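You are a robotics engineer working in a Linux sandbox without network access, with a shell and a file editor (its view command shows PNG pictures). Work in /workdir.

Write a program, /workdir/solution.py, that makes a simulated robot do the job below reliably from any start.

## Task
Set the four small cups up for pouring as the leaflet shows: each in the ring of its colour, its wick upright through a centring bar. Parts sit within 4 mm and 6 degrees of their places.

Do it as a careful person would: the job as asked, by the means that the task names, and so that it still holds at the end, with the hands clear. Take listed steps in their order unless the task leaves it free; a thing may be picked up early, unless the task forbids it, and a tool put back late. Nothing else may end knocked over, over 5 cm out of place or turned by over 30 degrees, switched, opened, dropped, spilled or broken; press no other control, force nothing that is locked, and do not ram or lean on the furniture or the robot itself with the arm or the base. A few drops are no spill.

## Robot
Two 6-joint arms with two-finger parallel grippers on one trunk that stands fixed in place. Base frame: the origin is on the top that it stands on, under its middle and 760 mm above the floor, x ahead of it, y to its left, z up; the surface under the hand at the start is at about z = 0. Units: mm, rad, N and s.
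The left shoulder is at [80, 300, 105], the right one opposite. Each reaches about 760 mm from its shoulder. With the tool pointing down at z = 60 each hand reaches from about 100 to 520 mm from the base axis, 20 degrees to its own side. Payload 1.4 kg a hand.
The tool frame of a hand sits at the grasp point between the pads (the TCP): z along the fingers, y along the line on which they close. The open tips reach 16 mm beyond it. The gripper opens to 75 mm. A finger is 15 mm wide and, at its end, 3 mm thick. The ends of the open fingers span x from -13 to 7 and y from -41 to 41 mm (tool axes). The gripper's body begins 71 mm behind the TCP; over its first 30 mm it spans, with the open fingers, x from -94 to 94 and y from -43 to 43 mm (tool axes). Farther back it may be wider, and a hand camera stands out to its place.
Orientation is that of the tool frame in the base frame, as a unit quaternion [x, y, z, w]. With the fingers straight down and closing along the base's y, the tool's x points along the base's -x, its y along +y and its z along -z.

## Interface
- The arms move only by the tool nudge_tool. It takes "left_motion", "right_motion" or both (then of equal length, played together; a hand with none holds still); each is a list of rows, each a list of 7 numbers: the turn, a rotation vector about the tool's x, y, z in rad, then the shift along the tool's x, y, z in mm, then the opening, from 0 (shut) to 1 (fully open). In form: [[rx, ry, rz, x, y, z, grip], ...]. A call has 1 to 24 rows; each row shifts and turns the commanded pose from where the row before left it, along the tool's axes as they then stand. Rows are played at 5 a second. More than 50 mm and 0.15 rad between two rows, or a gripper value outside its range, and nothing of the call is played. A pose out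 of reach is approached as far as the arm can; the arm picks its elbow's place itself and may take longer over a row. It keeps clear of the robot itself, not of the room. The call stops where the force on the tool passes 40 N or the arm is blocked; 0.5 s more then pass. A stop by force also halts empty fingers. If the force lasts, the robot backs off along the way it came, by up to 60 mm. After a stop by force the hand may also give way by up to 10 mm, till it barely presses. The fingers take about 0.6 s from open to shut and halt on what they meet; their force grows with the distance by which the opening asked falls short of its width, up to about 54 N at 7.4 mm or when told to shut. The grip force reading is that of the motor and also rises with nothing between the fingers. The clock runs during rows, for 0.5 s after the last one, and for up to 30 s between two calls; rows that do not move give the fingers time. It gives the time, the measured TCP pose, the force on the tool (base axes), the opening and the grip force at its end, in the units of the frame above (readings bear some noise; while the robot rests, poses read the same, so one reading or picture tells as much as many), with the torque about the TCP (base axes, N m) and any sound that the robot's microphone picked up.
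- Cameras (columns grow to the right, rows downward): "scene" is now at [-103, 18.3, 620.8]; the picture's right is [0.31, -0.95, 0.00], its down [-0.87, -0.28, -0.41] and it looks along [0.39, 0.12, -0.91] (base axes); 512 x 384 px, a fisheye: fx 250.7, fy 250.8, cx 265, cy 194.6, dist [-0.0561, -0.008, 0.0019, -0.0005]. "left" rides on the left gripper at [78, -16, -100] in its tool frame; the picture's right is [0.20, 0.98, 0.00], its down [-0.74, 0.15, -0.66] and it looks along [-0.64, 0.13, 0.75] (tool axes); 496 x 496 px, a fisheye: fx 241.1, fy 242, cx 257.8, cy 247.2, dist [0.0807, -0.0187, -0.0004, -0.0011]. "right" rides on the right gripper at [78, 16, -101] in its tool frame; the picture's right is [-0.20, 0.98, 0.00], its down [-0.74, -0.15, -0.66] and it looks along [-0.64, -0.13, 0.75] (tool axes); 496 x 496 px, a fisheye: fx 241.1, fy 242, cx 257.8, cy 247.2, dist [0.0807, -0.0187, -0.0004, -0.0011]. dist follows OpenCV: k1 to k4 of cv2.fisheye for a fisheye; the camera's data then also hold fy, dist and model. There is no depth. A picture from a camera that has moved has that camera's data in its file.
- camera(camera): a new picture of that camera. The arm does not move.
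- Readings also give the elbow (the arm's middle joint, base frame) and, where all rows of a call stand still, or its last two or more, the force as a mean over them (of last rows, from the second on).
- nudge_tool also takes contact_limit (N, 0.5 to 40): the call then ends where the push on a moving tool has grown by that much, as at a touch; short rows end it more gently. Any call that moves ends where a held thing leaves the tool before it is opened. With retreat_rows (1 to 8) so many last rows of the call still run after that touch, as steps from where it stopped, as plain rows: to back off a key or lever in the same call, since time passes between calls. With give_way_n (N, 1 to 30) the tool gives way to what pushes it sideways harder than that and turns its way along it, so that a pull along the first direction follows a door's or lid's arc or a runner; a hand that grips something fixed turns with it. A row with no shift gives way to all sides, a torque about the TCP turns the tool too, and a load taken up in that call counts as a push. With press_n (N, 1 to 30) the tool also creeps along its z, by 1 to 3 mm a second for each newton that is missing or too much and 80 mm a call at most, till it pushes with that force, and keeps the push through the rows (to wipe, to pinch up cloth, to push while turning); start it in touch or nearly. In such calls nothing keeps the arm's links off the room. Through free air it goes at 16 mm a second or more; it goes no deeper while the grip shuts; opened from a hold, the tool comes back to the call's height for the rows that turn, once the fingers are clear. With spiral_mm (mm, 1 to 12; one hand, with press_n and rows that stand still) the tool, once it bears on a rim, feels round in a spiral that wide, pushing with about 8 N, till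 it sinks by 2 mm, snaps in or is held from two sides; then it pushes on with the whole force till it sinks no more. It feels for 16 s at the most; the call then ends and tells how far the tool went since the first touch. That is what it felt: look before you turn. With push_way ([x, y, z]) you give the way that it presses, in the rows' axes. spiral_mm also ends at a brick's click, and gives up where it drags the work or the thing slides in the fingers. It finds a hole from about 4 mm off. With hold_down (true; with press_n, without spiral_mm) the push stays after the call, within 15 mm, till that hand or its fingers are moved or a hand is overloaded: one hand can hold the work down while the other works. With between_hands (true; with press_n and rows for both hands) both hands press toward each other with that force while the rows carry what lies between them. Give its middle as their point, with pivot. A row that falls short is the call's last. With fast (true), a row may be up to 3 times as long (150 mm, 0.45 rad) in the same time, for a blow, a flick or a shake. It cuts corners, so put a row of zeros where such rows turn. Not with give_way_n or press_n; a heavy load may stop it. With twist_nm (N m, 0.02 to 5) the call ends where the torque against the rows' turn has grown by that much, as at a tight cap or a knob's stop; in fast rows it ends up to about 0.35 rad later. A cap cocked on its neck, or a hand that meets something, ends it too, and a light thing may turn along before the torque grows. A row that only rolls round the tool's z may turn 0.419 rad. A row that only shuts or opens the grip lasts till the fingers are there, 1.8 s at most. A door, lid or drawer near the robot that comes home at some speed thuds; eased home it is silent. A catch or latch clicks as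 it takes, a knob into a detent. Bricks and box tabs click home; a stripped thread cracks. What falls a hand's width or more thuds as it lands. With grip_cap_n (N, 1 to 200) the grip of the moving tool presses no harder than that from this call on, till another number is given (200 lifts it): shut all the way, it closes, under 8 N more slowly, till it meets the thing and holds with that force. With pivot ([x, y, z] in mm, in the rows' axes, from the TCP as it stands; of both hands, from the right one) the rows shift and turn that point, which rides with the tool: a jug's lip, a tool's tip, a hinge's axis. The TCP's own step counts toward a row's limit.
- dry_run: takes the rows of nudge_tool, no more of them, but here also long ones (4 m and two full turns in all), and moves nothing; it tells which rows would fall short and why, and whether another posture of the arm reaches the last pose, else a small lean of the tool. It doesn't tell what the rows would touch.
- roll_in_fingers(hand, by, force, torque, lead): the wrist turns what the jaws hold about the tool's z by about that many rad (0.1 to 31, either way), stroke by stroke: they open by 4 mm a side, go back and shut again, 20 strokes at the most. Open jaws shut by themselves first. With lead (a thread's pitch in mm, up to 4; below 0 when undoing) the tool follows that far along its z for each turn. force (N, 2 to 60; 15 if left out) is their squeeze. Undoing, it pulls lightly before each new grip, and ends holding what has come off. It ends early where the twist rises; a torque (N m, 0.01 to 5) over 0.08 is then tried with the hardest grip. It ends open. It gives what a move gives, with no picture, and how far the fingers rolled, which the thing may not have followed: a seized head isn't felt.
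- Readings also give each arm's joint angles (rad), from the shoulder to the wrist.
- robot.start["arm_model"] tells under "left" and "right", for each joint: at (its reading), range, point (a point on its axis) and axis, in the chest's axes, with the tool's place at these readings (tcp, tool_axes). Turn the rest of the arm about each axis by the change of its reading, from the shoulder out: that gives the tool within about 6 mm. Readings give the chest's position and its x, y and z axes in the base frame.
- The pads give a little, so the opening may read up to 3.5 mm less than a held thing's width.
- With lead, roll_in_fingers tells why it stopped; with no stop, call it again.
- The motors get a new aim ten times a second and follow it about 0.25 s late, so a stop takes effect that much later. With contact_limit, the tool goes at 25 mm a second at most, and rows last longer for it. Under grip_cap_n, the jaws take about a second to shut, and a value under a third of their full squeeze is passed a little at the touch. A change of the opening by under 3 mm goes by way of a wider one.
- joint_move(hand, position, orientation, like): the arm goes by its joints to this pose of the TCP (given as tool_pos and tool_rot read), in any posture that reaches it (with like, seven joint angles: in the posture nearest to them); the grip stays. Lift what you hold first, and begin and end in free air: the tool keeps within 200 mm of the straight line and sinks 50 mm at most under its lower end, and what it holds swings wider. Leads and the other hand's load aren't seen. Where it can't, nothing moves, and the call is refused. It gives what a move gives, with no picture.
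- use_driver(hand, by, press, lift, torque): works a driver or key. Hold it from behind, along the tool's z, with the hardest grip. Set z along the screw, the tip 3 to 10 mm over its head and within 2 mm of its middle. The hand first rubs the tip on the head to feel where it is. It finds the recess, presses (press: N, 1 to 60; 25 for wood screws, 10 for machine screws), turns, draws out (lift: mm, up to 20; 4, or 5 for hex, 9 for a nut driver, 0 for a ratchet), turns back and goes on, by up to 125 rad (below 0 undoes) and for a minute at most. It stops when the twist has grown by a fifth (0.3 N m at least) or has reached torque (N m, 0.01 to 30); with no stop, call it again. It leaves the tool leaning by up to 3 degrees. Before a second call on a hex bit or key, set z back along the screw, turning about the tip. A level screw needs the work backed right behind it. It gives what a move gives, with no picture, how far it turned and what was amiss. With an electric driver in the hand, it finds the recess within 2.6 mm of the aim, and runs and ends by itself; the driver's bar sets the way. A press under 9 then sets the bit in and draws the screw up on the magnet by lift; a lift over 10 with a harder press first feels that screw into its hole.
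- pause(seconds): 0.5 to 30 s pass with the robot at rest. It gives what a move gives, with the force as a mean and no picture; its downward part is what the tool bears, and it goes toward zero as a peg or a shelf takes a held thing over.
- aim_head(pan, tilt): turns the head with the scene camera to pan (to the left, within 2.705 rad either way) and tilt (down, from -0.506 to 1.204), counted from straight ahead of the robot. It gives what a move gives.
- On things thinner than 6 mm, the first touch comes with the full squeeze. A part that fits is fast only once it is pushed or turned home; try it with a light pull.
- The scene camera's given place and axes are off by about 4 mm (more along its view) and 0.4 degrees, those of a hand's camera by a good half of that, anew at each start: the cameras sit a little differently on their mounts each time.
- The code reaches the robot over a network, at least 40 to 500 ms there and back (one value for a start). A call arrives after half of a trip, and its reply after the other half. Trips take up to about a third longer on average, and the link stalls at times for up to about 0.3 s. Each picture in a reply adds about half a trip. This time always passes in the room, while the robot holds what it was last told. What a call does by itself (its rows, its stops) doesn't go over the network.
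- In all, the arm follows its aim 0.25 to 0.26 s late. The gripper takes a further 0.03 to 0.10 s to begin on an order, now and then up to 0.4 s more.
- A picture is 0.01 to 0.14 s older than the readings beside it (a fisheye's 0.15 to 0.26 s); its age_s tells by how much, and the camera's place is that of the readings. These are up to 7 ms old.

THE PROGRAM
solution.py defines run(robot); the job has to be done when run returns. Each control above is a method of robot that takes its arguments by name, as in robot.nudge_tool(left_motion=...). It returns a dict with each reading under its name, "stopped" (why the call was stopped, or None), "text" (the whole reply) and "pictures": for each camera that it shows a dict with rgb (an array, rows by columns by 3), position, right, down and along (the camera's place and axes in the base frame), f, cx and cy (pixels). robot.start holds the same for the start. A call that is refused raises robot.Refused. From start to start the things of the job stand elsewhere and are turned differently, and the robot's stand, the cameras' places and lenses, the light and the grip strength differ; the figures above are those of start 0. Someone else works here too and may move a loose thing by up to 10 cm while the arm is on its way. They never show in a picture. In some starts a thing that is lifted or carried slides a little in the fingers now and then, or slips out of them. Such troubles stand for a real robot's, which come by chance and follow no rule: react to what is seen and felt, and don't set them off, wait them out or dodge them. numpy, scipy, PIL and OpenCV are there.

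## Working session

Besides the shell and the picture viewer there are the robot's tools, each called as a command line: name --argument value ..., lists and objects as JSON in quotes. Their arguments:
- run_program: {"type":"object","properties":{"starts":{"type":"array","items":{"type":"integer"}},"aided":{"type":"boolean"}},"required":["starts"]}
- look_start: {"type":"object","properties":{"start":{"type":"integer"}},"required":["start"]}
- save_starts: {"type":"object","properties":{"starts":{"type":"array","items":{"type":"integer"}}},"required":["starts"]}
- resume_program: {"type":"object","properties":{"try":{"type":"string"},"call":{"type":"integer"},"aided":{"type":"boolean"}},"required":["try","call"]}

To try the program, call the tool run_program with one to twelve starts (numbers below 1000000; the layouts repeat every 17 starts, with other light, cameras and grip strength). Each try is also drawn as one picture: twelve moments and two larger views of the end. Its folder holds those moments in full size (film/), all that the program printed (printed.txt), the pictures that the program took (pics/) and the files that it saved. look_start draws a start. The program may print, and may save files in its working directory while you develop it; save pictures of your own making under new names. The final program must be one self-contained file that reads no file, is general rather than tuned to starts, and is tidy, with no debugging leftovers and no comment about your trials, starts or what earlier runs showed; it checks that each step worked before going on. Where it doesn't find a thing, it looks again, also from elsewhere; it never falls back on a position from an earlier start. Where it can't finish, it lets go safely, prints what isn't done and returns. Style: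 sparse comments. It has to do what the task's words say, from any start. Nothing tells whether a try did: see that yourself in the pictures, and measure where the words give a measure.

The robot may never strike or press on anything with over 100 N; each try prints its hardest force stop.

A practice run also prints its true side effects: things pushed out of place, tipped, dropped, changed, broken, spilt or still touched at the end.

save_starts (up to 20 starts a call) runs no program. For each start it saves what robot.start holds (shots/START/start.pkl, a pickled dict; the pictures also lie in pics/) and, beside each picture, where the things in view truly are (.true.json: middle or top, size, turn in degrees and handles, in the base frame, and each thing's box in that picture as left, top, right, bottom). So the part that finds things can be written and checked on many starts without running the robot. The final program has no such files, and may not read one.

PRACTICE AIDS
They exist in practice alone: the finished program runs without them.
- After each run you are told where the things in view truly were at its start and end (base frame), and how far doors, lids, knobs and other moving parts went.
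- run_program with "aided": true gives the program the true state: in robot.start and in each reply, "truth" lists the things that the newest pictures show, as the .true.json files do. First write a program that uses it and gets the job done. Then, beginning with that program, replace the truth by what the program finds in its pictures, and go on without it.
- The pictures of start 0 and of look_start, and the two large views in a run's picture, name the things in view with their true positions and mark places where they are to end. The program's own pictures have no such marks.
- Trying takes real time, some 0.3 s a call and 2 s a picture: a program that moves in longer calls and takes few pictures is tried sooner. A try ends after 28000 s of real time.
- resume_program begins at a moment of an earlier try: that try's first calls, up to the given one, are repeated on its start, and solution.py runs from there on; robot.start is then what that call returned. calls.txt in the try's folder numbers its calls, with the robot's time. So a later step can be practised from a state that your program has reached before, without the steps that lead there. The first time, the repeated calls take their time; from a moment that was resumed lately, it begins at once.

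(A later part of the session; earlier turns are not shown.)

```bash
cd /workdir; cat src/h_job.py
```

```text
# ---------------------------------------------------------------- the job

HIGH, CRUISE = 50, 110
MOST_STEPS, MOST_SETBACKS = 70, 30


class Job:
    def __init__(self, robot):
        self.robot = robot
        self.arms = left, right = [Arm(robot, hand) for hand in HANDS]
        left.other, right.other = right, left
        self.world = World([arm.chain.base for arm in self.arms])
        self.head_error = np.eye(4)
        self.busy = left
        self.planner = self.seat = self.taken = None
        self.snags = self.setbacks = 0
        self.doubted = set()

    # ------------------------------------------------------------ moving

    def travel(self, arm, target, height=0, opening=None):
        """Takes the hand up, across and down to a height above a tool pose, as low as is safe."""
        if arm is not self.busy:
            self.park()
            self.busy = arm
        held = self.world.held
        down = arm.ascent(target, np.r_[np.linspace(0, height, 6), height + np.arange(10, 240, 10)])
        if not len(down):
            raise Setback(f"out of the {arm.hand} arm's reach")
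        down = down[min(5, len(down) - 1):]
        now, goal = arm.tool, arm.chain.forward(down[0])
        if apart(shift((now - goal)[2, 3] * Z) @ goal, now) < 25:
            return arm.move((arm.line(goal), 18), opening=opening)
        up = np.vstack([arm.joints, arm.ascent(now, np.arange(10, 240, 10))])
        room = room_for(arm, self.world)
        points = np.vstack(hand_parts(arm.hand, opening or arm.width))[::2]
        if held:
            points = np.vstack([points, apply(self.seat, held.hull)])
        t, levels = np.linspace(0, 1, 25)[:, None], np.arange(min(now[2, 3], goal[2, 3], 280), 290, 10)

        def route(level, tuck, bow):
            i, j = (int(np.clip((level - T[2, 3]) / 10, 0, len(q) - 1)) for T, q in ((now, up), (goal, down)))
            across = up[i] + t * (down[j] - up[i])
            across += np.sin(np.pi * t) * (tuck * (arm.home - across) * (np.arange(6) > 0) + bow)
            T = arm.chain.forward(across)
            P = apply(T, points)
            lack = (np.maximum(lookup(room.far, P) + 16, 0 if held else CRUISE) - P[..., 2]).max()
            clash = (lookup(room.near, P) - P[..., 2]).max() > 0 or arm.solve(T[2:-2])[1].min() < -0.06
            detour = (i + j) / 10 + 2 * tuck + 3 * np.linalg.norm(bow)
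            return clash, detour + 0.3 * np.clip(lack, 0, 60) + 100 * room.intrusion(P).mean(), i, j, across

        routes = [route(level, tuck, np.zeros(6)) for level in levels for tuck in (0, 0.4, 0.8)]
        if all(clash or cost > 12 for clash, cost, *_ in routes):
            rng = self.world.rng
            routes += [route(rng.choice(levels), rng.random(), bow) for bow in rng.normal(size=(150, 6)) * 0.35]
        clash, _, i, j, across = min(routes, key=lambda route: route[:2])
        if clash:
            arm.dare()
            raise Setback(f"no free way for the {arm.hand} arm")
        arm.move((up[1:i + 1], 25), (across, 30 if held else 42), (down[:j][::-1], 22), opening=opening)

    def visit(self, arm, q):
        """Takes a hand toward a viewpoint; if it does not get there, it can still look from where it is."""
        with suppress(Setback):
            self.travel(arm, arm.chain.forward(q), opening=FULL)

    def park(self):
        home = self.busy.chain.forward(self.busy.home)
        if apart(self.busy.tool, home) > 40:
            self.travel(self.busy, home, opening=FULL)

    def withdraw(self, arm, height, more=0):
        """Draws the hand off what is between the fingers, then lifts it some more."""
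        T = arm.tool
        off = arm.rise(T, np.linspace(0, height, 7)[1:], way_up(T))
        if len(off):
            further = arm.ascent(arm.chain.forward(off[-1]), np.arange(10, more + 1, 10)) if more else []
            arm.move((off, 11), (further, 22))

    def approach(self, plan, lift, look, replan, opening=None):
        """Hovers high and then low over a planned pose, planning anew after each look, until the plan is steady."""
        height = HIGH
        for count in range(7):
            if plan.cost == np.inf:
                break
            self.travel(plan.arm, plan.tool, lift(plan) + height, opening)
            look(plan)
            before, plan = plan, replan(plan)
            change = apart(plan.tool, before.tool) if plan.cost < np.inf and plan.arm is before.arm else np.inf
            if change < max(8, 3 * count + 3) and not height:
                return plan
            height = 0 if change < 25 else HIGH
        raise Setback("the hand finds no way in")

    # ------------------------------------------------------------ looking

    def overview(self):
        picture = self.robot.camera(camera="scene")["pictures"]["scene"]
        T = from_axes([picture[axis] for axis in ("right", "down", "along")], picture["position"])
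        return View(picture, self.head_error @ T).without([P for arm in self.arms for P in arm.outline(arm.joints)])

    def viewpoints(self, arm, targets, farthest, past=(55, 0, 16), slant=55):
        """Joint angles of safe poses from which the hand's camera sees the targets, past a point of the tool."""
        rng, count = self.world.rng, len(targets)
        yaw, pitch, roll = rng.uniform([-70, -5, -60], [70, 60, 60], (count, 3)).T
        sight = arm.mount[:3, 3] + rng.uniform(210, farthest, (count, 1)) * unit(past - arm.mount[:3, 3])
        tools = tool_pose(targets, heading(targets - arm.chain.base) + yaw, pitch, roll) @ shift(-sight)
        q, margin = arm.solve(tools)
        q, tools = q[margin > 0.1], tools[margin > 0.1]
        room, P = room_for(arm, self.world), apply(tools, np.vstack(hand_parts(arm.hand, FULL))[::2])
        safe = (P[..., 2] > np.maximum(lookup(room.far, P) + 30, CRUISE + 15)).all(1) & (room.intrusion(P) == 0)
        safe &= angle(spin(tools, sight[0] - arm.mount[:3, 3]), -Z) < slant
        return q[safe & (np.linalg.norm((tools[:, :3, 3] - arm.chain.base)[:, :2], axis=1) > 190)]

    def survey(self):
        """Finds the jig, the boards, the cups and the clutter from above."""
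        world = self.world
        for arm in self.arms:
            for _ in range(3):
                with suppress(Setback):
                    arm.move((arm.ascent(arm.tool, np.linspace(10, 90, 9)), 20), (arm.home, 42))
                    break
        for pan, tilt in ((0, 1.0), (0.35, 1.15), (-0.35, 0.9)):
            self.robot.aim_head(pan=pan, tilt=tilt)
            view = self.overview()
            for T, score in world.candidates(world.jig, view, AHEAD, 450)[:1]:
                if score > 0.3:
                    world.jig.T = fit_one(world.jig, [view], T, np.array([8, 8, 0.5, 0.2, 0.2, 4])).T
            if world.jig.T is not None:
                break
        else:
            raise Setback("the jig is nowhere to be seen")
        for board in (Board(), Board()):
            rest = view.without([thing.outline for thing in world.known()])
            for T, score in world.candidates(board, rest, AHEAD, 520)[:1]:
                board.T = fit_one(board, [rest], T, np.array([8, 8, 0.01, 0.01, 0.01, 3])).T
                world.boards += [board] * bool(score > 0.25)
        world.map_clutter(view)
        for cup in world.cups:
            world.search(cup, view, AHEAD, 700)
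        world.boards.sort(key=lambda board: sum(np.linalg.norm(board.centre - cup.centre) for cup in world.cups if cup.sure))
        world.map_clutter(view)
        return view

    def calibrate(self):
        """Shows the jig to each hand's camera in unlike postures, and from that corrects the arms' readings."""
        world, shots = self.world, []
        for arm in self.arms:
            options = self.viewpoints(arm, np.tile(world.jig.centre, (2500, 1)), 400)
            if not len(options):
                raise Setback(f"the {arm.hand} hand has no view of the jig")
            chosen = [options[np.argmin(np.abs(options - np.median(options, 0)).sum(1))]]
            views, shots = [], shots + [[]]
            while len(shots[-1]) < 7 and len(views) < 12:
                self.visit(arm, chosen[-1])
                whole, view = arm.look()
                views.append(whole.seen_from(MOUNTS[arm.hand]))
                x = world.rng.normal(size=(3000, 6)) * [22, 22, 10, 2, 2, 4]
                T = about(world.jig.centre, pose(np.radians(x[:, 3:]), x[:, :3])) @ world.jig.T
                T = climb(world.jig, [view], T, np.array([5, 5, 5, 2, 2, 2]), world.rng, keep=20)[0][0]
                fit = fit_one(world.jig, [view], T, np.array([30, 30, 30, 10, 10, 10]))
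                if fit.support > 0.45 and fit.seen > 0.45:
                    shots[-1].append((arm.reading, arm.command, inv(view.T) @ fit.T, whitening(fit, view.eye)))
                unlike = np.linalg.norm((options[:, None] - chosen) * [1, 1.3, 1.3, 1.3, 1, 0.5], axis=-1)
                chosen.append(options[np.argmax(unlike.min(1))])
            if len(shots[-1]) < 3:
                raise Setback(f"the {arm.hand} hand's camera does not find the jig")
            fit = fit_one(Fingers(), views, np.eye(4), np.array([2, 2, 2, 0.01, 0.01, 0.01]), reaches=(10, 10, 8, 6, 4, 3, 2, 2))
            if fit.support > 0.4:
                arm.mount = inv(fit.T) @ arm.mount
        self.head_error = calibrate(self.arms, shots, world.jig.T) @ inv(world.jig.T)
        for thing in world.known():
            thing.T = self.head_error @ thing.T

    def explore(self, wanted, looks=10):
        """Looks for things with the hands' cameras, each time where most is left to be seen."""
        world = self.world
        points = grid(np.arange(-20, 561, 40), np.arange(-680, 681, 40), [20])
        unseen = 1 - 0.9 * (lookup(world.clutter, points) > 100)
        leeway = 0.0
        for _ in range(looks):
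            missing = [thing for thing in wanted if not thing.sure]
            if not missing:
                return
            interest = unseen * sum(world.chances(thing, points) for thing in missing)
            options = []
            for arm in self.arms:
                for q in self.viewpoints(arm, world.rng.choice(points, 700, p=interest / interest.sum()), 320):
                    c = apply(inv(arm.chain.forward(q)), points) - arm.mount[:3, 3]
                    sight = (ramp(-np.linalg.norm(c, axis=1), -480, -270) * (np.abs(c[:, 1]) < 0.9 * c[:, 2])
                             * (np.abs(c[:, 0] + 0.17 * c[:, 2]) < 0.3 * c[:, 2]))
                    options.append((sight @ interest * (1 if arm is self.busy else 0.8), arm, q, sight))
            _, arm, q, sight = max(options, key=lambda option: option[0])
            unseen = unseen * (1 - 0.9 * sight)
            self.visit(arm, q)
            view = self.busy.look()[1]
            world.level(view, view.on_level(view.middle, 0))
            world.refresh(view)
            absent = set()
            for thing in missing:
                if thing.seed not in absent and not world.search(thing, view, view.eye, 450, leeway):
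                    absent.add(thing.seed)
            if absent & set(RINGS):
                view = self.overview()
                for cup in missing:
                    if cup.seed in absent & set(RINGS):
                        world.search(cup, view, AHEAD, 700)
            if not any(thing.sure for thing in missing):
                leeway = min(leeway + 0.05, 0.2)

    def go_round(self, thing, eyes):
        """Takes a hand to where its camera sees a thing on the jig freely, and from a new side."""
        target, options = thing.centre * [1, 1, 0] + (thing.outline[:, 2].max() - 12) * Z, []
        for arm in self.arms:
            q = self.viewpoints(arm, np.tile(target, (2500, 1)), 300, (45 if thing.slant < 50 else 5, 0, 16), 70)
            ways = apply(arm.chain.forward(q), arm.mount[:3, 3]) - target
            P = target + unit(ways)[:, None] * np.arange(45, 200, 8)[:, None]
            costs = (np.abs(angle(ways, Z) - thing.slant) / 7 + np.linalg.norm(ways, axis=1) / 100 + 1.2 * (arm is not self.busy)
                     + 3 * (lookup(room_for(arm, self.world).near, P) > P[..., 2]).any(1))
            for age, eye in enumerate(eyes[::-1]):
                costs += 3 * 0.5 ** age * np.cos(np.radians(heading(ways) - heading(eye - target))) ** 2
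            options += [(cost, arm, joints) for cost, joints in zip(costs, q)]
        if options:
            self.visit(*min(options, key=lambda option: option[0])[1:])

    def confirm(self, rings, here=True):
        """Looks from side after side until things are seen in their rings; says whether all are."""
        world, views, eyes = self.world, [], []
        for _ in range(2 + len(rings) * next(iter(rings)).sides):
            if eyes or not here:
                self.go_round(next(iter(rings)), eyes)
            view, before = self.busy.look()[1], world.jig.T
            eyes.append(view.eye)
            if world.track_jig(view):
                views = [old.seen_from(world.jig.T @ inv(before) @ old.T) for old in views[-3:]] + [view]
                rings = {thing: ring for thing, ring in rings.items() if not world.judge(thing, ring, views)}
            if not rings:
                return True
        return False

    def find(self, thing, view):
        """Updates a thing from a close view, searching round about if it is not where it was."""
        world = self.world
        if world.on_jig(thing):
            world.track_jig(view)
        else:
            world.level(view, thing.centre)
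        if world.in_cup(thing) or not thing.vague and world.track(thing, view):
            return
        if not world.search(thing, view, thing.centre, 140, 0.15):
            raise Setback(f"the {thing.name} is not where it was")

    def feel(self, arm, whole):
        """Updates how the held thing sits in the fingers; says whether the picture shows that plainly."""
        world, thing = self.world, self.world.held
        if not arm.holds:
            raise Setback(f"the {thing.name} has left the fingers")
        view = whole.seen_from(arm.mount).without(hand_parts(arm.hand, arm.width)[:4], 1)
        if thing in world.cups:
            view = view.narrowed(np.clip((arm.width + 3) / (2 * CUP_MOUTH), 0.7, 1))
        slack = np.array([2, 0.5, 2, 1.5, 3, 1.5])
        fits = [fit_one(thing, [view], T, slack, pivot=8 * Z) for T in (self.seat, *shift(thing.shifts) @ self.taken)]
        fit = max(fits, key=lambda fit: fit.support)
        if fit.support < thing.least_support + 0.15:
            x = world.rng.normal(size=(3000, 6)) * [6, 0.4, 6, 1.5, 22, 1.5]
            T = about(8 * Z, pose(np.radians(x[:, 3:]), x[:, :3])) @ self.taken
            T = [*climb(thing, [view], T, np.array([2, 0.1, 2, 0.5, 4, 0.5]), world.rng, keep=12, rounds=6)[0][::4]]
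            for guess in turn(Y, np.arange(-48, 49, 12)) @ self.taken:
                T.append(fit_one(thing, [view], guess, slack * [3, 2, 3, 2, 3, 2], pivot=8 * Z, reaches=(24, 18, 13, 9)).T)
            fits = [fit_one(thing, [view], guess, slack, pivot=8 * Z) for guess in T]
            slid = max(fits, key=lambda fit: fit.support * (apply(fit.T, thing.hull)[:, 2].min() < 9))
            if slid.support > max(fit.support + 0.15, thing.least_support):
                fit, self.taken = slid, slid.T
        if fit.support > 0.7 * thing.least_support:
            self.seat = fit.T
        return fit.support > 0.75 * thing.least_support

    # ------------------------------------------------------------ handling

    def fetch(self, planner, plan):
        """Takes a thing and lifts it."""
        world, thing = self.world, planner.thing

        def lift(plan):
            return max(thing.outline[:, 2].max() - plan.tool[2, 3] + 26, 28)

        def look(plan):
            view = plan.arm.look()[1]
            self.find(thing, view)
            world.refresh(view, thing)

        plan = self.approach(plan, lift, look, planner.pick, FULL)
        arm, way = plan.arm, way_up(plan.tool)
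        over = arm.chain.forward(arm.rise(plan.tool, np.linspace(0, lift(plan), 6), way)[-1])
        arm.move((arm.line(over), 10), opening=thing.opening)
        arm.aim(over, 8 * Z, 1.5)
        arm.move((arm.rise(plan.tool, np.linspace(0, lift(plan), 6), way)[::-1], 9))
        arm.aim(plan.tool, 8 * Z, 1.3)
        self.doubted |= {ring for ring in RINGS if world.off_place(thing, ring) < 50}
        thing.ring, thing.vague = None, False
        arm.grip(*[0] * 7, grip_cap_n=thing.force)
        if not arm.holds:
            arm.grip(thing.opening)
            thing.sure = False
            raise Setback(f"the fingers missed the {thing.name}")
        self.seat = self.taken = shift(-apply(inv(arm.tool) @ plan.tool, 8 * Z)[1] * Y) @ inv(arm.tool) @ plan.outcome
        width = np.ptp(apply(inv(plan.tool) @ plan.outcome, thing.hull)[:, 1])
        if thing in world.bars and abs(arm.width - width) > 1.5:
            # Held askew, by its edges: it goes to the nearest flat spot first.
            planner = Planner(world, self.arms, thing, None)
        world.held, self.planner, self.snags = thing, planner, 0
        self.withdraw(arm, lift(plan) if thing.outline[:, 2].min() < world.floor + BOARD_TOP + 6 else 30)

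    def lower(self, plan, top, bottom, aside=0):
        """Aims the held thing from a height over its planned pose and takes it down; returns the tool's aim there."""
        arm, foot, heights = plan.arm, self.seat[:3, 3], np.linspace(bottom, top, 9)
        path = arm.rise(plan.tool, heights, Z if plan.final else way_up(plan.tool), foot, aside * ramp(heights, 0, 16)[:, None])
        if not len(path):
            raise Setback(f"out of the {arm.hand} arm's reach")
        arm.aim(arm.chain.forward(path[-1]), foot, 1.0)
        arm.move((path[::-1], 7))
        target = arm.chain.forward(path[0])
        if np.linalg.norm(arm.miss(target, foot) * [1, 1, 0.6]) > 7:
            raise Setback(f"the {self.world.held.name} has met something on its way down")
        return target

    def deliver(self):
        """Takes the held thing to its ring or to a stay, lets go and checks how it ended."""
        world, arm, planner, thing = self.world, self.busy, self.planner, self.world.held

        def lift(plan):
            return thing.hover if plan.final else 28

        def look(plan):
            whole, view = arm.look()
            plain = self.feel(arm, whole)
            view = view.without([apply(arm.tool @ self.seat, thing.hull)], 3)
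            if not plan.final:
                world.level(view, plan.outcome[:3, 3])
            elif not world.track_jig(view):
                raise Setback("the jig is not where it was")
            world.refresh(view)
            return plain

        self.feel(arm, arm.look()[0])
        plan = self.approach(planner.put(arm, self.seat), lift, look, lambda like: planner.put(arm, self.seat, like))
        if plan.final and thing in world.bars:
            # A bar is threaded on the wick, looked at again just over the rim, and not shifted once it lies on that.
            wick = min(world.wicks, key=lambda wick: world.off_place(wick, planner.ring))
            self.lower(plan, thing.hover, 8, (apply(wick.T, WICK_H * Z) - plan.outcome[:3, 3]) * [1, 1, 0])
            plain, before, plan = look(plan), plan, planner.put(arm, self.seat, plan)
            if not (plain and plan.final and apart(plan.tool, before.tool) < 12):
                raise Setback("the bar has not slid onto the wick")
            self.lower(plan, 7, -1)
        else:
            if angle((plan.tool @ self.seat)[:3, 2], plan.outcome[:3, 2]) > 15:
                # What is to tip over has to stand on its edge before the fingers open.
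                plan = plan._replace(tool=shift(-7 * Z) @ plan.tool)
            arm.aim(self.lower(plan, lift(plan), 0), self.seat[:3, 3], 1.2)
        arm.release(thing.parting)
        thing.T, world.held = plan.outcome, None
        self.withdraw(arm, max(thing.outline[:, 2].max() - arm.tool[2, 3] + 26, 28), 30)
        arm.grip(FULL)
        for each in self.arms:
            each.caution = CAUTION
        if not plan.final:
            self.find(thing, arm.look()[1])
        elif not self.confirm({thing: planner.ring}):
            self.doubted.add(planner.ring)

    def recover(self):
        """Frees the busy hand after a setback. What it can't deliver it takes to a stay, or else sets down."""
        world, arm, thing = self.world, self.busy, self.world.held
        if thing:
            thing.T, self.snags = arm.tool @ self.seat, self.snags + 1
            world.shunned.append(thing.centre)
            if self.snags == 2:
                self.planner = Planner(world, self.arms, thing, None)
            if arm.holds and self.snags < 4:
                return self.withdraw(arm, 30)
            drop = shift((world.settler(thing)(thing.T) - thing.T)[2, 3] * Z)
            if arm.holds and drop[2, 3] < -2:
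                with suppress(Setback):
                    arm.move((arm.line(drop @ arm.tool), 8))
            thing.T, thing.sure, world.held = drop @ thing.T, False, None
            arm.release(thing.opening)
        self.withdraw(arm, 40)

    # ------------------------------------------------------------ order of work

    def next_moves(self):
        """The things to move next with their rings, best first; no ring means: out of the way."""
        world = self.world
        for k, stage in enumerate(world.stages):
            free = [thing for thing in stage if not thing.ring]
            rings = [ring for ring in RINGS if not any(thing.ring == ring for thing in stage)]
            if not rings:
                continue
            self.explore(free)
            free, moves = [thing for thing in free if thing.sure], []
            for ring in rings:
                at = apply(world.jig.T, world.jig.rings[ring])
                blocking = {thing for thing in world.known() if thing.sure and (
                    any(thing in later for later in world.stages[k + 1:]) if thing.ring == ring else
                    not thing.ring and np.linalg.norm((thing.outline - at)[:, :2], axis=1).min() < CUP_MOUTH)}
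                far = np.linalg.norm(at - np.mean([thing.centre for thing in free] or [at], 0))
                moves += [((len(thing.tries) // 3, not blocking, -far, np.linalg.norm(thing.centre - at)), thing, ring)
                          for thing in free if blocking <= {thing} and getattr(thing, "colour", ring) == ring]
                moves += [((len(thing.tries) // 3, 2, -thing.centre[2], 0), thing, None)
                          for thing in blocking & set(world.bars) or blocking]
            if not moves:
                raise Setback("not found: " + ", ".join(thing.name for thing in stage if not thing.sure))
            return [move[1:] for move in sorted(moves, key=lambda move: move[0])]
        return []

    def step(self):
        """Does the next move, or checks the finished work; says whether more is to be done."""
        world = self.world
        if not world.held:
            moves = self.next_moves()
            if not moves:
                return not self.confirm({thing: thing.ring for thing in world.bars + world.cups}, False)
            for thing, ring in moves:
                if ring and world.off_place(thing, ring) < 25:
                    if angle(thing.T[:3, 2], Z) < 30 and (self.confirm({thing: ring}, False) or not thing.sure):
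                        return True
                    ring = None if thing in world.bars else ring
                elif ring in self.doubted and world.seated(ring):
                    self.doubted.remove(ring)
                    self.confirm({other: ring for other in world.seated(ring)[::-1]}, False)
                    return True
                planner = Planner(world, self.arms, thing, ring)
                plan = planner.pick()
                if plan.cost < np.inf:
                    break
            else:
                moves[0][0].sure = False
                for arm in self.arms:
                    arm.dare()
                raise Setback("no way to take the " + moves[0][0].name)
            try:
                self.fetch(planner, plan)
            finally:
                thing.tries += (plan.tool,)
        self.deliver()
        return True

    def work(self):
        view = self.survey()
        self.calibrate()
        self.explore(self.world.loose)
        self.world.map_clutter(view.seen_from(self.head_error @ view.T))
        for count in range(MOST_STEPS + 4):
            if not self.world.held and (count >= MOST_STEPS or self.setbacks > MOST_SETBACKS):
                return
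            try:
                if not self.step():
                    return
            except Setback as setback:
                print(setback)
                self.setbacks += 1
                with suppress(Setback):
                    self.recover()

    def clear_hands(self):
        for _ in range(3):
            with suppress(Setback):
                return self.park()


def run(robot):
    job = Job(robot)
    try:
        job.work()
    except Setback as setback:
        print(setback)
    job.clear_hands()
    undone = [thing.name for thing in job.world.loose if not thing.ring]
    print("not in place: " + ", ".join(undone) if undone else "all cups, wicks and bars are in place")
```

```bash
cd /workdir; cat src/c_things.py src/d_arm.py
```

```text
# ---------------------------------------------------------------- things

def grasps_at(point, pitches, contact, price):
    """Tool poses in a thing's frame that put a point of the tool on a point of the thing, and their prices."""
    return tool_pose(point, 0, pitches) @ shift(-np.asarray(contact, float)), np.full(len(pitches), price)


def joined(*tables):
    return tuple(map(np.concatenate, zip(*tables)))


class Thing:
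    """A model: middle, hull, resting poses, a coarse score in a picture and edges for a fine fit.

    A loose thing also has:
    turns that leave it the same, and lookalikes that nearly do;
    grasps with prices, skews that closing jaws take up, openings before and after a grip, and the grip's force;
    shifts from which fits of it in the fingers begin;
    its place in a ring, the height to hover over that, and the number and slant of the views that show it there;
    stays, which are ways to let go of it elsewhere, each with how it then lies, and the berth that they need.
    """
    rests = np.eye(4)[None]
    turns = turn(Z, np.arange(0, 360, 15))
    spread = np.array([4, 4, 0, 8, 8, 10])
    lookalikes, skews, shifts = (), [(np.eye(4), 0)], np.zeros((1, 3))
    sides, slant, berth = 1, 42, 36
    T, sure, vague, ring, tries = None, False, False, None, ()

    @property
    def centre(self):
        return apply(self.T, self.middle)

    @property
    def outline(self):
        return apply(self.T, self.hull)

    def squared(self, T):
        """The pose of a leaning round thing, turned about its own axis until its y is level."""
        return T @ turn(Z, heading(T[2, :2])) if T[2, 2] < 0.995 and len(self.turns) > 2 else T

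    def likelihood(self, T):
        up = T[..., 2, None, :3]
        return -0.06 * ramp(angle(up, self.rests[:, 2, :3]).min(-1), 0, 10)

    def doubt(self, view, T):
        """What speaks against a find, besides its score and its edges."""
        return 0


def facing(T, view):
    """Round things turned about their own z so that x points toward the camera, and the camera in that frame."""
    eye = ((view.eye - T[:, :3, 3])[:, None] @ T[:, :3, :3])[:, 0]
    return T @ turn(Z, heading(eye)), np.c_[np.hypot(eye[:, 0], eye[:, 1]), np.zeros(len(eye)), eye[:, 2]]


class Jig(Thing):
    name, seed, middle, spread = "jig", "green", np.zeros(3), np.array([6, 6, 0, 0, 0, 5])
    rings = {colour: RING_STEP * np.array([*corner, 0]) for colour, corner in RINGS.items()}
    hull = box((-JIG_HALF, -JIG_HALF, -JIG_TOP), (JIG_HALF, JIG_HALF, 0), 64)
    spots = rings["green"] + circle(24) * (RING_R - 4)

    def score(self, view, T):
        found = [view.probe(colour, apply(T, at + circle(12) * (RING_R - 4))) for colour, at in self.rings.items()]
        (inner, seen), (outer, also) = (view.probe("shade", apply(T, np.vstack([at + circle(10) * r for at in self.rings.values()])))
                                        for r in (POCKET_R - 3, POCKET_R + 5))
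        pockets = (np.tanh(inner - outer) * seen * also).mean(-1)
        return 0.6 * np.mean([(value * seen).mean(-1) for value, seen in found], 0) + 0.5 * pockets

    def edges(self, eye):
        out, sides = circle(40), np.repeat([X, -X, Y, -Y], 12, 0)
        border = (JIG_HALF - 0.4) * (sides + np.cross(Z, sides) * np.tile(np.linspace(-0.85, 0.85, 12), 4)[:, None])
        groups = [(border - 0.4 * Z, np.cross(Z, sides), sides, None, 0.4)]
        for colour, at in self.rings.items():
            groups += [(at + out * RING_R, np.cross(Z, out), out if colour in ("orange", "green") else -out, "wood", 1.0),
                       (at + out * RIM_R - RIM_Z * Z, np.cross(Z, out), out, "shade", 0.3)]
        return groups


class Board(Thing):
    name, seed, middle, spread = "board", "slate", np.zeros(3), np.array([15, 15, 0, 0, 0, 8])
    hull = box((*-BOARD_HALF, -BOARD_TOP), (*BOARD_HALF, 0), 70)
    spots = grid(np.linspace(-0.8, 0.8, 5), np.linspace(-0.8, 0.8, 5), [0]) * [*BOARD_HALF, 0]
    out = np.repeat([X, -X, Y, -Y], 14, 0)
    border = (out + np.cross(Z, out) * np.tile(np.linspace(-0.92, 0.92, 14), 4)[:, None]) * [*BOARD_HALF, 0]

    def score(self, view, T):
        inner, seen = view.probe("slate", apply(T, np.vstack([self.border[::2] - 7 * self.out[::2], self.spots])))
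        outer, also = view.probe("slate", apply(T, self.border[::2] + 9 * self.out[::2]))
        return ((1.5 * inner - 0.5) * seen).mean(-1) - 0.7 * (outer * also).mean(-1)

    def edges(self, eye):
        return [(self.border, np.cross(Z, self.out), self.out, "slate", 1.0)]


class Cup(Thing):
    middle = CUP_H / 2 * Z
    taper = (CUP_MOUTH - CUP_FOOT) / CUP_H
    rests = turn(Y, [0, 0, 83, 83, 83, 180, 17, 57])
    hull = np.vstack([circle(20) * r + h * Z for r, h in
                      np.linspace((CUP_FOOT + 0.4, 0), (CUP_MOUTH + 0.4, CUP_H), 4)])
    spots = hull[20:60]
    bead = np.stack([np.roll(circle(24), k, 0) * r + h * Z for k in (0, 1) for r in (CUP_MOUTH - 1, CUP_MOUTH + 1)
                     for h in (CUP_H - 2, CUP_H)], 1)
    grasps, prices = joined(*[grasps_at(height * Z, np.arange(-180, 180, 7.5), [-3, 0, 0], price)
                              for height, price in ((47, 0), (36, 0.4), (22, 1.5))],
                            grasps_at(40 * Z, np.arange(-75, 76, 7.5), [1, 0, 9], 2.5))
    opening, parting, force = FULL, FULL, 2.5
    place, hover = -POCKET * Z, POCKET + 12
    stays = [(R, R) for R in (np.eye(4), *turn(Z, np.arange(0, 360, 45)) @ turn(Y, 83))]
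    least_score, least_support, least_merit = 0.25, 0.44, 0.5

    def __init__(self, colour):
        self.colour = self.seed = colour
        self.name = colour + " cup"

    def doubt(self, view, T):
        return 0.25 * ramp(angle(T[:3, 2], Z), 10, 40)

    def wall(self, degrees, height):
        out = spin(turn(Z, degrees), X)
        return out * (CUP_FOOT + self.taper * height)[..., None] + height[..., None] * Z, unit(out - self.taper * Z)

    def score(self, view, T):
        T, eye = facing(T, view)
        P, normal = self.wall(*grid([-70, -42, -14, 14, 42, 70], [5, 21, 38, 54]).T)
        tint, seen = view.probe(self.colour, apply(T, P))
        wall = np.maximum(dot(unit(eye[:, None] - P), normal), 0) * (tint - 0.45) * seen
        above = eye[:, 2, None, None] > CUP_H / 2
        P = np.vstack([circle(8), circle(3) * 0.4]) * np.where(above, CUP_MOUTH - 4, CUP_FOOT - 4) + above * CUP_H * Z
        pale, seen = view.probe("pale", apply(T, P))
        end = np.abs(unit(eye[:, None] - P)[..., 2]) * (pale - 0.6) * seen
        return 2.5 * wall.mean(-1) + end.mean(-1) * np.where(above[:, 0, 0], 0.9, 0.5)

    def edges(self, eye):
        out = circle(44)
        along = np.cross(Z, out)
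        limit = (CUP_FOOT + self.taper * eye[2]) / (np.hypot(*eye[:2]) + 1e-6)
        front = out @ unit(eye * [1, 1, 0]) > limit + 0.08
        back = out @ unit(eye * [1, 1, 0]) < limit - 0.08
        bead = out * CUP_MOUTH + (CUP_H - CUP_BEAD) * Z
        side = unit(np.cross(eye - bead, along))
        side *= np.sign(dot(side, out * np.sign(eye[2] - CUP_H) - front[:, None] * Z))[:, None]
        rim, foot = bead + CUP_BEAD * side, out * CUP_FOOT
        groups = [(rim[front], along[front], -side[front], self.colour, 1.0),
                  (foot[front], along[front], -Z, self.colour, 0.7)]
        if eye[2] > CUP_H:
            groups.append((rim[~front], along[~front], side[~front], None, 1.0))
        if eye[2] < 0:
            groups.append((foot[back], along[back], out[back], None, 0.7))
        if abs(limit) < 0.8:
            P, normal = self.wall(*grid(heading(eye) + np.degrees(np.arccos(limit)) * np.array([-1, 1]),
                                        np.linspace(4, 50, 9)).T)
            groups.append((P, unit(Z + self.taper * normal), normal, self.colour, 1.0))
        return groups


class Wick(Thing):
    name, seed, middle = "wick", "thin", WICK_H / 2 * Z
    rests = turn(Y, [0, 0, 0, 95.7])
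    spots = np.linspace(10, WICK_H, 20)[:, None] * Z
    hull = np.vstack([circle(12) * TAB_R, *[circle(3) * WICK_R + P for P in spots[::-2]]])
    grasps, prices = joined(grasps_at(73 * Z, np.arange(-30, 61, 5), [2, 0, 8], 0),
                            grasps_at(80 * Z, np.arange(-60, 61, 7.5), [2, 0, 11], 1),
                            grasps_at(28 * Z, np.r_[-80:-34:5, 35:81:5], [2, 0, 12.8], 1))
    opening, parting, force = 24, 20, 12
    sides, slant, berth = 2, 62, 12
    place, hover = (CUP_FLOOR - POCKET) * Z, CUP_H + 8
    stays = [(np.eye(4), np.eye(4))]
    least_score, least_support, least_merit = 0.45, 0.45, 0.92

    def stripes(self, view, T, heights):
        """The colours on the stem and to both sides of it, and whether the stem is in sight."""
        T, eye = facing(T, view)
        gap = (WICK_R + 2.2 * np.linalg.norm(eye, axis=1) / view.focal[0])[:, None, None] * Y
        found = [view.probe(view.rgb, apply(T, heights[:, None] * Z + k * gap)) for k in (0, -1, 1)]
        return [rgb for rgb, _ in found], found[0][1]

    def tab(self, view, T):
        """How well the tab stands out all round."""
        inner, seen = view.probe(view.rgb, apply(T, circle(8) * (TAB_R - 3)))
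        outer = view.probe(view.rgb, apply(T, circle(8) * (TAB_R + 3)))[0]
        return np.sort(np.tanh(np.linalg.norm(inner - outer, axis=-1) / (outer.mean(-1) + 25) / 0.2) * seen)[:, :6].mean(-1)

    def doubt(self, view, T):
        (_, left, right), _ = self.stripes(view, T[None], self.spots[:, 2])
        uneven = np.median(np.linalg.norm(left - right, axis=-1) / ((left + right).mean(-1) / 2 + 25))
        stem, tab = (view.probe("white", apply(T, P))[0].mean() for P in (self.spots, circle(10) * (TAB_R - 4)))
        return 0.5 * (1 - stem) + 0.3 * (1 - tab * ramp(self.tab(view, T[None])[0], 0.35, 0.75) + ramp(uneven, 0.15, 0.4)
                                         + ramp(angle(T[:3, 2], Z), 5, 12) + ramp(np.linalg.norm(T[:3, 3] - view.eye), 330, 500))

    def score(self, view, T):
        colours, seen = self.stripes(view, T, np.r_[np.linspace(12, WICK_H - 2, 12), WICK_H + 5, WICK_H + 9])
        line = (np.tanh(ridge(*colours) / 0.16) - 0.15) * seen
        return 0.8 * line[:, :12].mean(-1) - 0.15 * line[:, 12:].mean(-1) + 0.35 * self.tab(view, facing(T, view)[0])

    def edges(self, eye):
        across, out = unit(np.cross(eye, Z)), circle(24)
        return [(np.linspace(14, WICK_H - 3, 24)[:, None] * Z, Z, across, "ridge", 1.0),
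                (WICK_H * Z[None] - unit(eye * [1, 1, 0]) * WICK_R / 2, across, Z, None, 3.0),
                (out * TAB_R + 0.3 * Z, np.cross(Z, out), out, None, 0.6)]


class Stub(Wick):
    """The end of a wick that stands out over its bar."""

    def edges(self, eye):
        stem, tip, _ = super().edges(eye)
        return [(np.linspace(WICK_H - 16, WICK_H - 3, 12)[:, None] * Z, *stem[1:]), tip]


class Bar(Thing):
    name, seed, middle = "bar", "wood spots", np.array([0, 0, 6.0])
    rests = turn(X, [0, 0, 0, 0, 90, 180])
    spots = grid(np.linspace(-34, 34, 18), [-3, 3], [7])
    profile = np.array([[-BAR_L, 0, BAR_H], [BAR_L, 0, BAR_H], [BAR_L, 0, BOSS_H], [BOSS_L, 0, BOSS_H],
                        [BOSS_L, 0, 0], [-BOSS_L, 0, 0], [-BOSS_L, 0, BOSS_H], [-BAR_L, 0, BOSS_H]])
    hull = np.vstack([grid(np.linspace(-BAR_L, BAR_L, 9), [-BAR_W, BAR_W], [BOSS_H, BAR_H]),
                      grid(np.linspace(-BOSS_L, BOSS_L, 7), [-BAR_W, BAR_W], [0])])
    turns, lookalikes = turn(Z, [0, 180]), about(middle, turn(X, [90, 180, 270]))
    grasps, prices = joined(*[grasps_at([5 + 8.5 * np.tan(np.radians(pitch)) + aside, 0, 2], [pitch],
                                        [7 if pitch >= 0 else 5.5, 0, 16 if pitch >= 0 else 18], abs(aside) / 12)
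                              for pitch in np.arange(-10, 46, 5) for aside in (0, -14, 12, -28, 20)])
    edgewise = joined(*[grasps_at([aside - 3, 0, 1], np.arange(0, 41, 8), [7, 0, 16], 0.5 + abs(aside) / 12)
                        for aside in (0, -12, 18)])
    grasps, prices = joined((grasps, prices), *[(shift(6 * Z) @ R @ G, price) for R, (G, price) in zip(
        turn(X, -90) @ turns, [edgewise] * 2)])
    opening, parting, force = 32, 25, 15
    skews = [(np.eye(4), 0)] + [pair for k in (-1, 1) for pair in (
        (turn(Z, 15 * k), 1.5), (shift(5 * k * Y), 1.5), (about(12 * Z, turn(X, 12 * k)), 4))]
    shifts = grid([-2, 0, 2], [0], [-3, 0])
    place, hover = (CUP_H - POCKET - BOSS_H) * Z, WICK_H + CUP_FLOOR + BOSS_H - CUP_H + 9
    stays = [(R @ turn(X, tip), R) for R in turn(Z, np.arange(0, 360, 30)) for tip in (0, 33)]
    least_score, least_support, least_merit = 0.5, 0.42, 0.9

    def doubt(self, view, T):
        return 0.3 * ramp(angle(T[:3, 2], Z), 70, 180) + 0.3 * ramp(np.linalg.norm(T[:3, 3] - view.eye), 330, 500)

    def score(self, view, T):
        eye = unit(((view.eye - apply(T, self.middle))[:, None] @ T[:, :3, :3]))
        across = unit(np.cross(eye, X))
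        blur = 1.6 * np.linalg.norm(view.eye - T[:, :3, 3], axis=1)[:, None, None] / view.focal[0] + 0.5
        half = (np.abs(across) @ [0, BAR_W, 4.8])[..., None]
        axis = np.linspace(-32, 32, 8)[:, None] * X + 6.3 * Z
        ends = np.array([[-1], [1]]) * X
        stretch = blur / np.maximum(np.linalg.norm(eye[..., 1:], axis=-1, keepdims=True), 0.3) + 3 * np.abs(eye[..., :1])
        steps = []
        for P, out, gap in ((axis + across * half, across, blur), (axis - across * half, -across, blur),
                            (ends * BAR_L + 7 * Z, ends, stretch)):
            inner, seen = view.probe("wood", apply(T, P - gap * out))
            outer, also = view.probe("wood", apply(T, P + gap * out))
            steps.append((np.tanh(2 * (inner - outer)) * seen * also).mean(-1))
        face = np.where(eye[..., 2:] > 0, BAR_H, 0) * Z
        shade, seen = view.probe("shade", apply(T, face + np.array([0, -10, 10])[:, None] * X))
        hole = np.tanh(shade[:, 0] - shade[:, 1:].max(-1)) * seen.min(-1) * ramp(np.abs(eye[:, 0, 2]), 0.1, 0.4)
        return 0.2 * (steps[0] + steps[1]) + 0.2 * np.minimum(steps[0], steps[1]) + 0.25 * steps[2] + 0.3 * hole

    def edges(self, eye):
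        corners = self.profile
        runs = np.roll(corners, -1, 0) - corners
        normals = unit(np.cross(runs, Y))
        lines = [(corner + k * BAR_W * Y, run, normal, k * Y)
                 for corner, run, normal in zip(corners, runs, normals) for k in (-1, 1)]
        lines += [(corners[i] - BAR_W * Y, 2 * BAR_W * Y, normals[i], normals[i - 1]) for i in (0, 1, 2, 4, 5, 7)]
        rows = []
        for start, run, first, second in lines:
            count = int(np.ceil(np.linalg.norm(run) / 3.5))
            rows += [(start + run * (i + 0.5) / count, unit(run), first, second) for i in range(count)]
        P, along, first, second = np.swapaxes(rows, 0, 1)
        sight = unit(eye - P)
        way = np.abs(P + np.arange(2, 20, 2)[:, None, None] * sight - BAR_H * Z)
        sunk = (P + np.arange(2, 20, 2)[:, None, None] * sight)[..., 2] < BAR_H
        hidden = (sunk & (way[..., 1] < BAR_W) & (way[..., 0] < BAR_L)
                  & (way[..., 2] < np.where(way[..., 0] < BOSS_L, BAR_H, BAR_H - BOSS_H))).any(0)
        one, two = dot(sight, first), dot(sight, second)
        outline = (one * two < 0) & ~hidden
        crease = (np.minimum(one, two) > 0.2) & ~hidden
        out = circle(14)
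        groups = [(P[outline], along[outline], (first + second)[outline], cue, weight) for cue, weight in (("wood", 0.3), (None, 0.7))]
        groups.append((P[crease], along[crease], first[crease], None, 0.3))
        if abs(unit(eye - self.middle)[2]) > 0.25:
            hole, near = out * HOLE_R + BAR_H * Z if eye[2] > 0 else out * FUNNEL_R, out @ unit(eye * [1, 1, 0]) > -0.1
            groups += [(hole[~near], np.cross(Z, out[~near]), out[~near], "shade", 0.8),
                       (hole[near], np.cross(Z, out[near]), -out[near], "wood", 0.8)]
        return groups


class Fingers(Thing):
    """The outer edges and ends of the open fingers, by which a camera's place on its hand is found."""
    middle = np.zeros(3)
    edge = np.linspace([8.4, 38.6, 13], [8.4, 43.2, -12], 12)
    end = np.array([[5.6, 39.0, 16]])

    def edges(self, eye):
        along = unit(self.edge[-1] - self.edge[0])
        return [group for k in (1, -1) for group in (
            (self.edge * [1, k, 1], along * [1, k, 1], k * Y, "shade", 1.0),
            (self.end * [1, k, 1], Y, Z, "shade", 4.0))]
# ---------------------------------------------------------------- arms

class Setback(Exception):
    """A step did not work; the job goes on from what the cameras show."""


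class Arm:
    """An arm whose readings are corrected by a calibration and whose commands run ahead of its friction."""

    def __init__(self, robot, hand):
        self.robot, self.hand = robot, hand
        self.chain = Chain(robot.start, hand)
        self.mount = MOUNTS[hand]
        self.errors = np.array([np.zeros(6), np.zeros(6), GIVE])
        self.gains = np.array([-np.ones(6), np.ones(6)])
        self.opening = FULL
        self.read(robot.start)
        self.command = self.reading
        self.home = self.chain.inverse(tool_pose(self.chain.base + [20, 250 * SIDE[hand], 215], 85 * SIDE[hand], 20))
        self.other, self.adrift, self.caution = None, False, CAUTION

    def read(self, reply):
        self.reading = np.array(reply[self.hand + "_joint angles"])[JOINTS]
        self.width = reply[self.hand + "_width"]

    def load(self, q):
        T, points, axes = self.chain.links(q)
        return dot(np.cross(apply(T, [-30, 0, -110])[..., None, :] - points, -Z), axes) / 400

    def bend(self, q, errors=None):
        """True joint angles minus the motors' ones: an offset and a sag under the hand's weight."""
        offset, sag, _ = self.errors if errors is None else errors
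        return offset + sag * self.load(q)

    def motors_for(self, q):
        return q - self.bend(q - self.bend(q))

    @property
    def motors(self):
        return self.reading + self.errors[2] * (self.command - self.reading)

    @property
    def joints(self):
        return self.motors + self.bend(self.motors)

    @property
    def tool(self):
        return self.chain.forward(self.joints)

    @property
    def holds(self):
        return self.width > self.opening + 0.7

    def clearance(self, q):
        """How far the hand and wrist stay from the rest of the robot, with the other arm at home."""
        T, points, _ = self.chain.links(q)
        hand = apply(T, BALLS[:, :3] * [1, SIDE[self.hand], 1])
        balls, radii = np.concatenate([hand, points[..., 3:5, :]], -2), np.r_[BALLS[:, 3], 52, 52]
        rods = MAST + [(*self.other.chain.links(self.other.home - self.other.errors[0])[1][1:3], 56)]
        rods += [(arm.chain.base + [0, 73, 35], arm.chain.base + [0, -73, 35], 41) for arm in (self, self.other)]
        own = gap(hand, points[..., 1:2, :], points[..., 2:3, :]) - BALLS[:, 3] - 45
        return np.min([own.min(-1)] + [(gap(balls, a, b) - radii - radius).min(-1) for a, b, radius in rods], 0)

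    def solve(self, T):
        """Joint angles for tool poses, and their margin to the limits, a stretched elbow and the robot itself."""
        q = self.chain.inverse(T)
        motors = q - self.errors[0]
        margin = np.array(np.min([self.chain.margin(motors) - 0.04, self.chain.margin(q), np.nan_to_num(q[..., 2]) - 0.42], 0))
        some = margin > -0.1
        if some.any():
            margin[some] = np.minimum(margin[some], (self.clearance(motors[some]) - self.caution) / 100)
        return q, margin

    def dare(self):
        """For lack of a way, lets the hand come a little nearer to the rest of the robot."""
        self.caution = max(self.caution - 4, 2)

    def outline(self, q):
        """Convex parts that cover the whole arm."""
        T, points, _ = self.chain.links(q)
        points[0] = self.chain.base
        ball = 52 * unit(box((-1, -1, -1), (1, 1, 1), 1))
        links = [np.vstack([a + ball, b + ball]) for a, b in zip(points, points[1:])]
        return links + [apply(T, P) for P in hand_parts(self.hand, self.width)]

    def play(self, rows, **options):
        for first in range(0, len(rows), 24):
            try:
                reply = self.robot.nudge_tool(**{self.hand + "_motion": rows[first:first + 24]}, **options)
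            except self.robot.Refused as refusal:
                self.adrift = True
                raise Setback(refusal)
            self.read(reply)
            if reply["stopped"]:
                self.command = self.reading
                raise Setback(f"the {self.hand} arm stopped: {reply['stopped']}")
            if "out of reach" in reply["text"]:
                self.command, self.adrift, self.caution = self.reading, True, min(self.caution + 3, 19)
                raise Setback(f"the {self.hand} arm fell short")

    def anchor(self):
        """After a row that fell short the commanded pose is unknown; a move to where the hand is settles it."""
        self.command, T = self.reading, self.chain.forward(self.reading)
        with suppress(self.robot.Refused):
            self.read(self.robot.joint_move(hand=self.hand, position=T[:3, 3].tolist(), like=np.insert(self.reading, 2, 0).tolist(),
                                            orientation=Rotation.from_matrix(T[:3, :3]).as_quat().tolist()))
            self.adrift = False

    def grip(self, *openings, **options):
        self.opening = openings[-1]
        self.play([[0] * 6 + [float(opening / FULL)] for opening in openings], **options)

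    def release(self, opening):
        """Opens by small steps at first, so that nothing springs away."""
        self.grip(*np.minimum(self.width + np.array([3.5, 7, 10.5, 15, FULL, FULL]), max(opening, self.width)))

    def spaced(self, path, step):
        """Joint angles along a path, about step mm apart and closer at its ends."""
        T = self.chain.forward(path)
        lengths = np.maximum(np.linalg.norm(np.diff(T[:, :3, 3], axis=0), axis=1),
                             330 * np.abs(np.diff(path, axis=0)).max(1))
        way = np.r_[0, np.cumsum(lengths + 1e-6)]
        t = np.linspace(0, 1, int(np.ceil(way[-1] / step)) + 1)
        t = 0.4 * t + 0.6 * t * t * (3 - 2 * t)
        return np.stack([np.interp(t * way[-1], way, column) for column in path.T], 1)

    def move(self, *legs, opening=None):
        """Follows legs, each true joint angles and a step in mm a row, slowing between them."""
        if self.adrift:
            self.anchor()
        legs = [leg for leg in legs if len(leg[0])] or [(self.joints, 10)]
        at, lead, commands = self.motors, self.command - self.motors, [self.command]
        for path, step in legs:
            aims = self.spaced(np.vstack([at, self.motors_for(np.atleast_2d(path))]), step)
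            moving = np.ptp(aims, axis=0) > 0.0012
            friction = LEAD[0] + LEAD[1] * np.abs(self.load(aims))
            lead = np.clip(lead, *0.6 * self.gains * friction[0])
            for i, way in enumerate(np.diff(aims, axis=0) * moving):
                lead = np.select([way < 0, way > 0], self.gains * friction[i + 1], lead)
                commands += [at + np.clip(lead, *0.8 * self.gains * friction[0])] * (i == 0) + [aims[i + 1] + lead]
            at = aims[-1]
        self.opening = self.opening if opening is None else opening
        self.command = commands[-1]
        self.play(self.rows(commands + commands[-1:]))
        felt = np.clip((self.command - self.motors) / friction[-1], -1.9, 1.9)
        self.gains += 0.55 * (felt - self.gains) * [way < 0, way > 0]

    def rows(self, commands):
        rows = []
        for a, b in zip(commands, commands[1:]):
            for parts in range(1, 9):
                T = self.chain.forward(np.linspace(a, b, parts + 1))
                D = inv(T[:-1]) @ T[1:]
                steps = np.c_[rotvec(D), D[:, :3, 3], np.full(parts, self.opening / FULL)]
                if np.linalg.norm(steps[:, :3], axis=1).max() < 0.147 and np.linalg.norm(steps[:, 3:6], axis=1).max() < 49:
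                    break
            rows += steps.tolist()
        return rows

    def line(self, target):
        """Joint angles on the straight way to a tool pose."""
        T = self.tool
        t = np.linspace(0, 1, 7)[1:, None]
        way = pose(t * rotvec(target @ inv(T))) @ pose(rotvec(T))
        way[:, :3, 3] = T[:3, 3] + t * (target - T)[:3, 3]
        q, margin = self.solve(way)
        if margin.min() < -0.04:
            raise Setback(f"out of the {self.hand} arm's reach")
        return q

    def miss(self, target, point):
        return apply(self.tool, point) - apply(target, point)

    def aim(self, target, point, tolerance):
        """Small moves until a point of the tool is where the target pose puts it, or rests just above that."""
        for count in range(6):
            if count == 2:
                target = shift(np.clip(self.miss(target, point)[2], 0, 4) * Z) @ target
            if np.linalg.norm(self.miss(target, point) * [1, 1, 0.6]) < tolerance + 0.1 * count:
                return
            self.move((self.line(target), 8))

    def rise(self, T, heights, way=Z, point=np.zeros(3), aside=0):
        """Joint angles above a tool pose, as far as the arm reaches; where it must, the tool leans out about a point."""
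        leans = np.arange(0, 56, 1.5)
        side = np.cross(unit((T[:3, 3] - self.chain.base) * [1, 1, 0]), Z)
        q, margin = self.solve(shift(heights[:, None] * way + aside)[:, None] @ about(apply(T, point), turn(side, leans)) @ T)
        path, lean = [], 0
        for options, fits in zip(q, margin > np.minimum(heights / 600 - 0.02, 0.05)[:, None]):
            if not fits[lean:lean + 8].any():
                break
            lean += np.argmax(fits[lean:])
            path.append(options[lean])
        return np.reshape(path, (-1, 6))

    def ascent(self, T, heights):
        """Like rise, but slanting away from the arm's base where the hand would else come too near the arm."""
        out = unit((T[:3, 3] - self.chain.base) * [1, 1, 0])
        paths = [self.rise(T, heights, aside=slope * np.maximum(heights - 20, 0)[:, None] * out) for slope in (0, 0.3, 0.6)]
        return max(paths, key=lambda path: min(len(path), np.sum(T[2, 3] + heights < 200)))

    def look(self):
        view = View(self.robot.camera(camera=self.hand)["pictures"][self.hand], self.tool @ self.mount)
        return view, view.without([apply(self.tool, P) for P in hand_parts(self.hand, self.width)[:4]], 3)


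def whitening(fit, eye):
    """Weighs a pose's error, taken in its own frame, by the spread of its fit and the sway of the camera."""
    axes = np.kron(np.eye(2), fit.T[:3, :3])
    sway = 0.0025 * np.vstack([np.cross(np.eye(3), fit.T[:3, 3] - eye).T, np.eye(3)])
    spread = 2 * inv(fit.information) + sway @ sway.T + np.diag([0.3] * 3 + [0] * 3)
    return np.linalg.cholesky(inv(axes.T @ spread @ axes)).T


def calibrate(arms, shots, jig):
    """Fits both arms' errors and the jig's pose to pictures of the jig.

    shots holds for each arm: readings, commands, and the jig's fit in the camera's frame with its whitening.
    """
    spread = np.r_[[0.04] * 6, 0.001, 0.015, 0.015, 0.035, 0.015, 0.005, 0.1, [0.04] * 3, 0.08, 0.08, [0.005] * 3, [0.6] * 3]

    def unpack(x):
        fitted = []
        for arm, v in zip(arms, x[3:].reshape(len(arms), -1) * spread):
            fitted.append((arm.errors + v[:18].reshape(3, 6), about(12 * Z, pose(v[18:21], v[21:])) @ arm.mount))
        return shift([6 * x[0], 6 * x[1], 0]) @ jig @ turn(Z, 2 * x[2]), fitted

    def residuals(x):
        T, fitted = unpack(x)
        parts = [x]
        for arm, (errors, mount), own in zip(arms, fitted, shots):
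            reading, command, seen, whiten = map(np.array, zip(*own))
            q = reading + errors[2] * (command - reading)
            miss = inv(T) @ arm.chain.forward(q + arm.bend(q, errors)) @ mount @ seen
            parts.append((whiten @ np.c_[miss[:, :3, 3], rotvec(miss)][..., None]).ravel())
        return np.concatenate(parts)

    result = least_squares(residuals, np.zeros(3 + len(arms) * len(spread)), loss="soft_l1", f_scale=3)
    jig, fitted = unpack(result.x)
    for arm, (errors, mount) in zip(arms, fitted):
        arm.errors, arm.mount = errors, mount
    return jig
```

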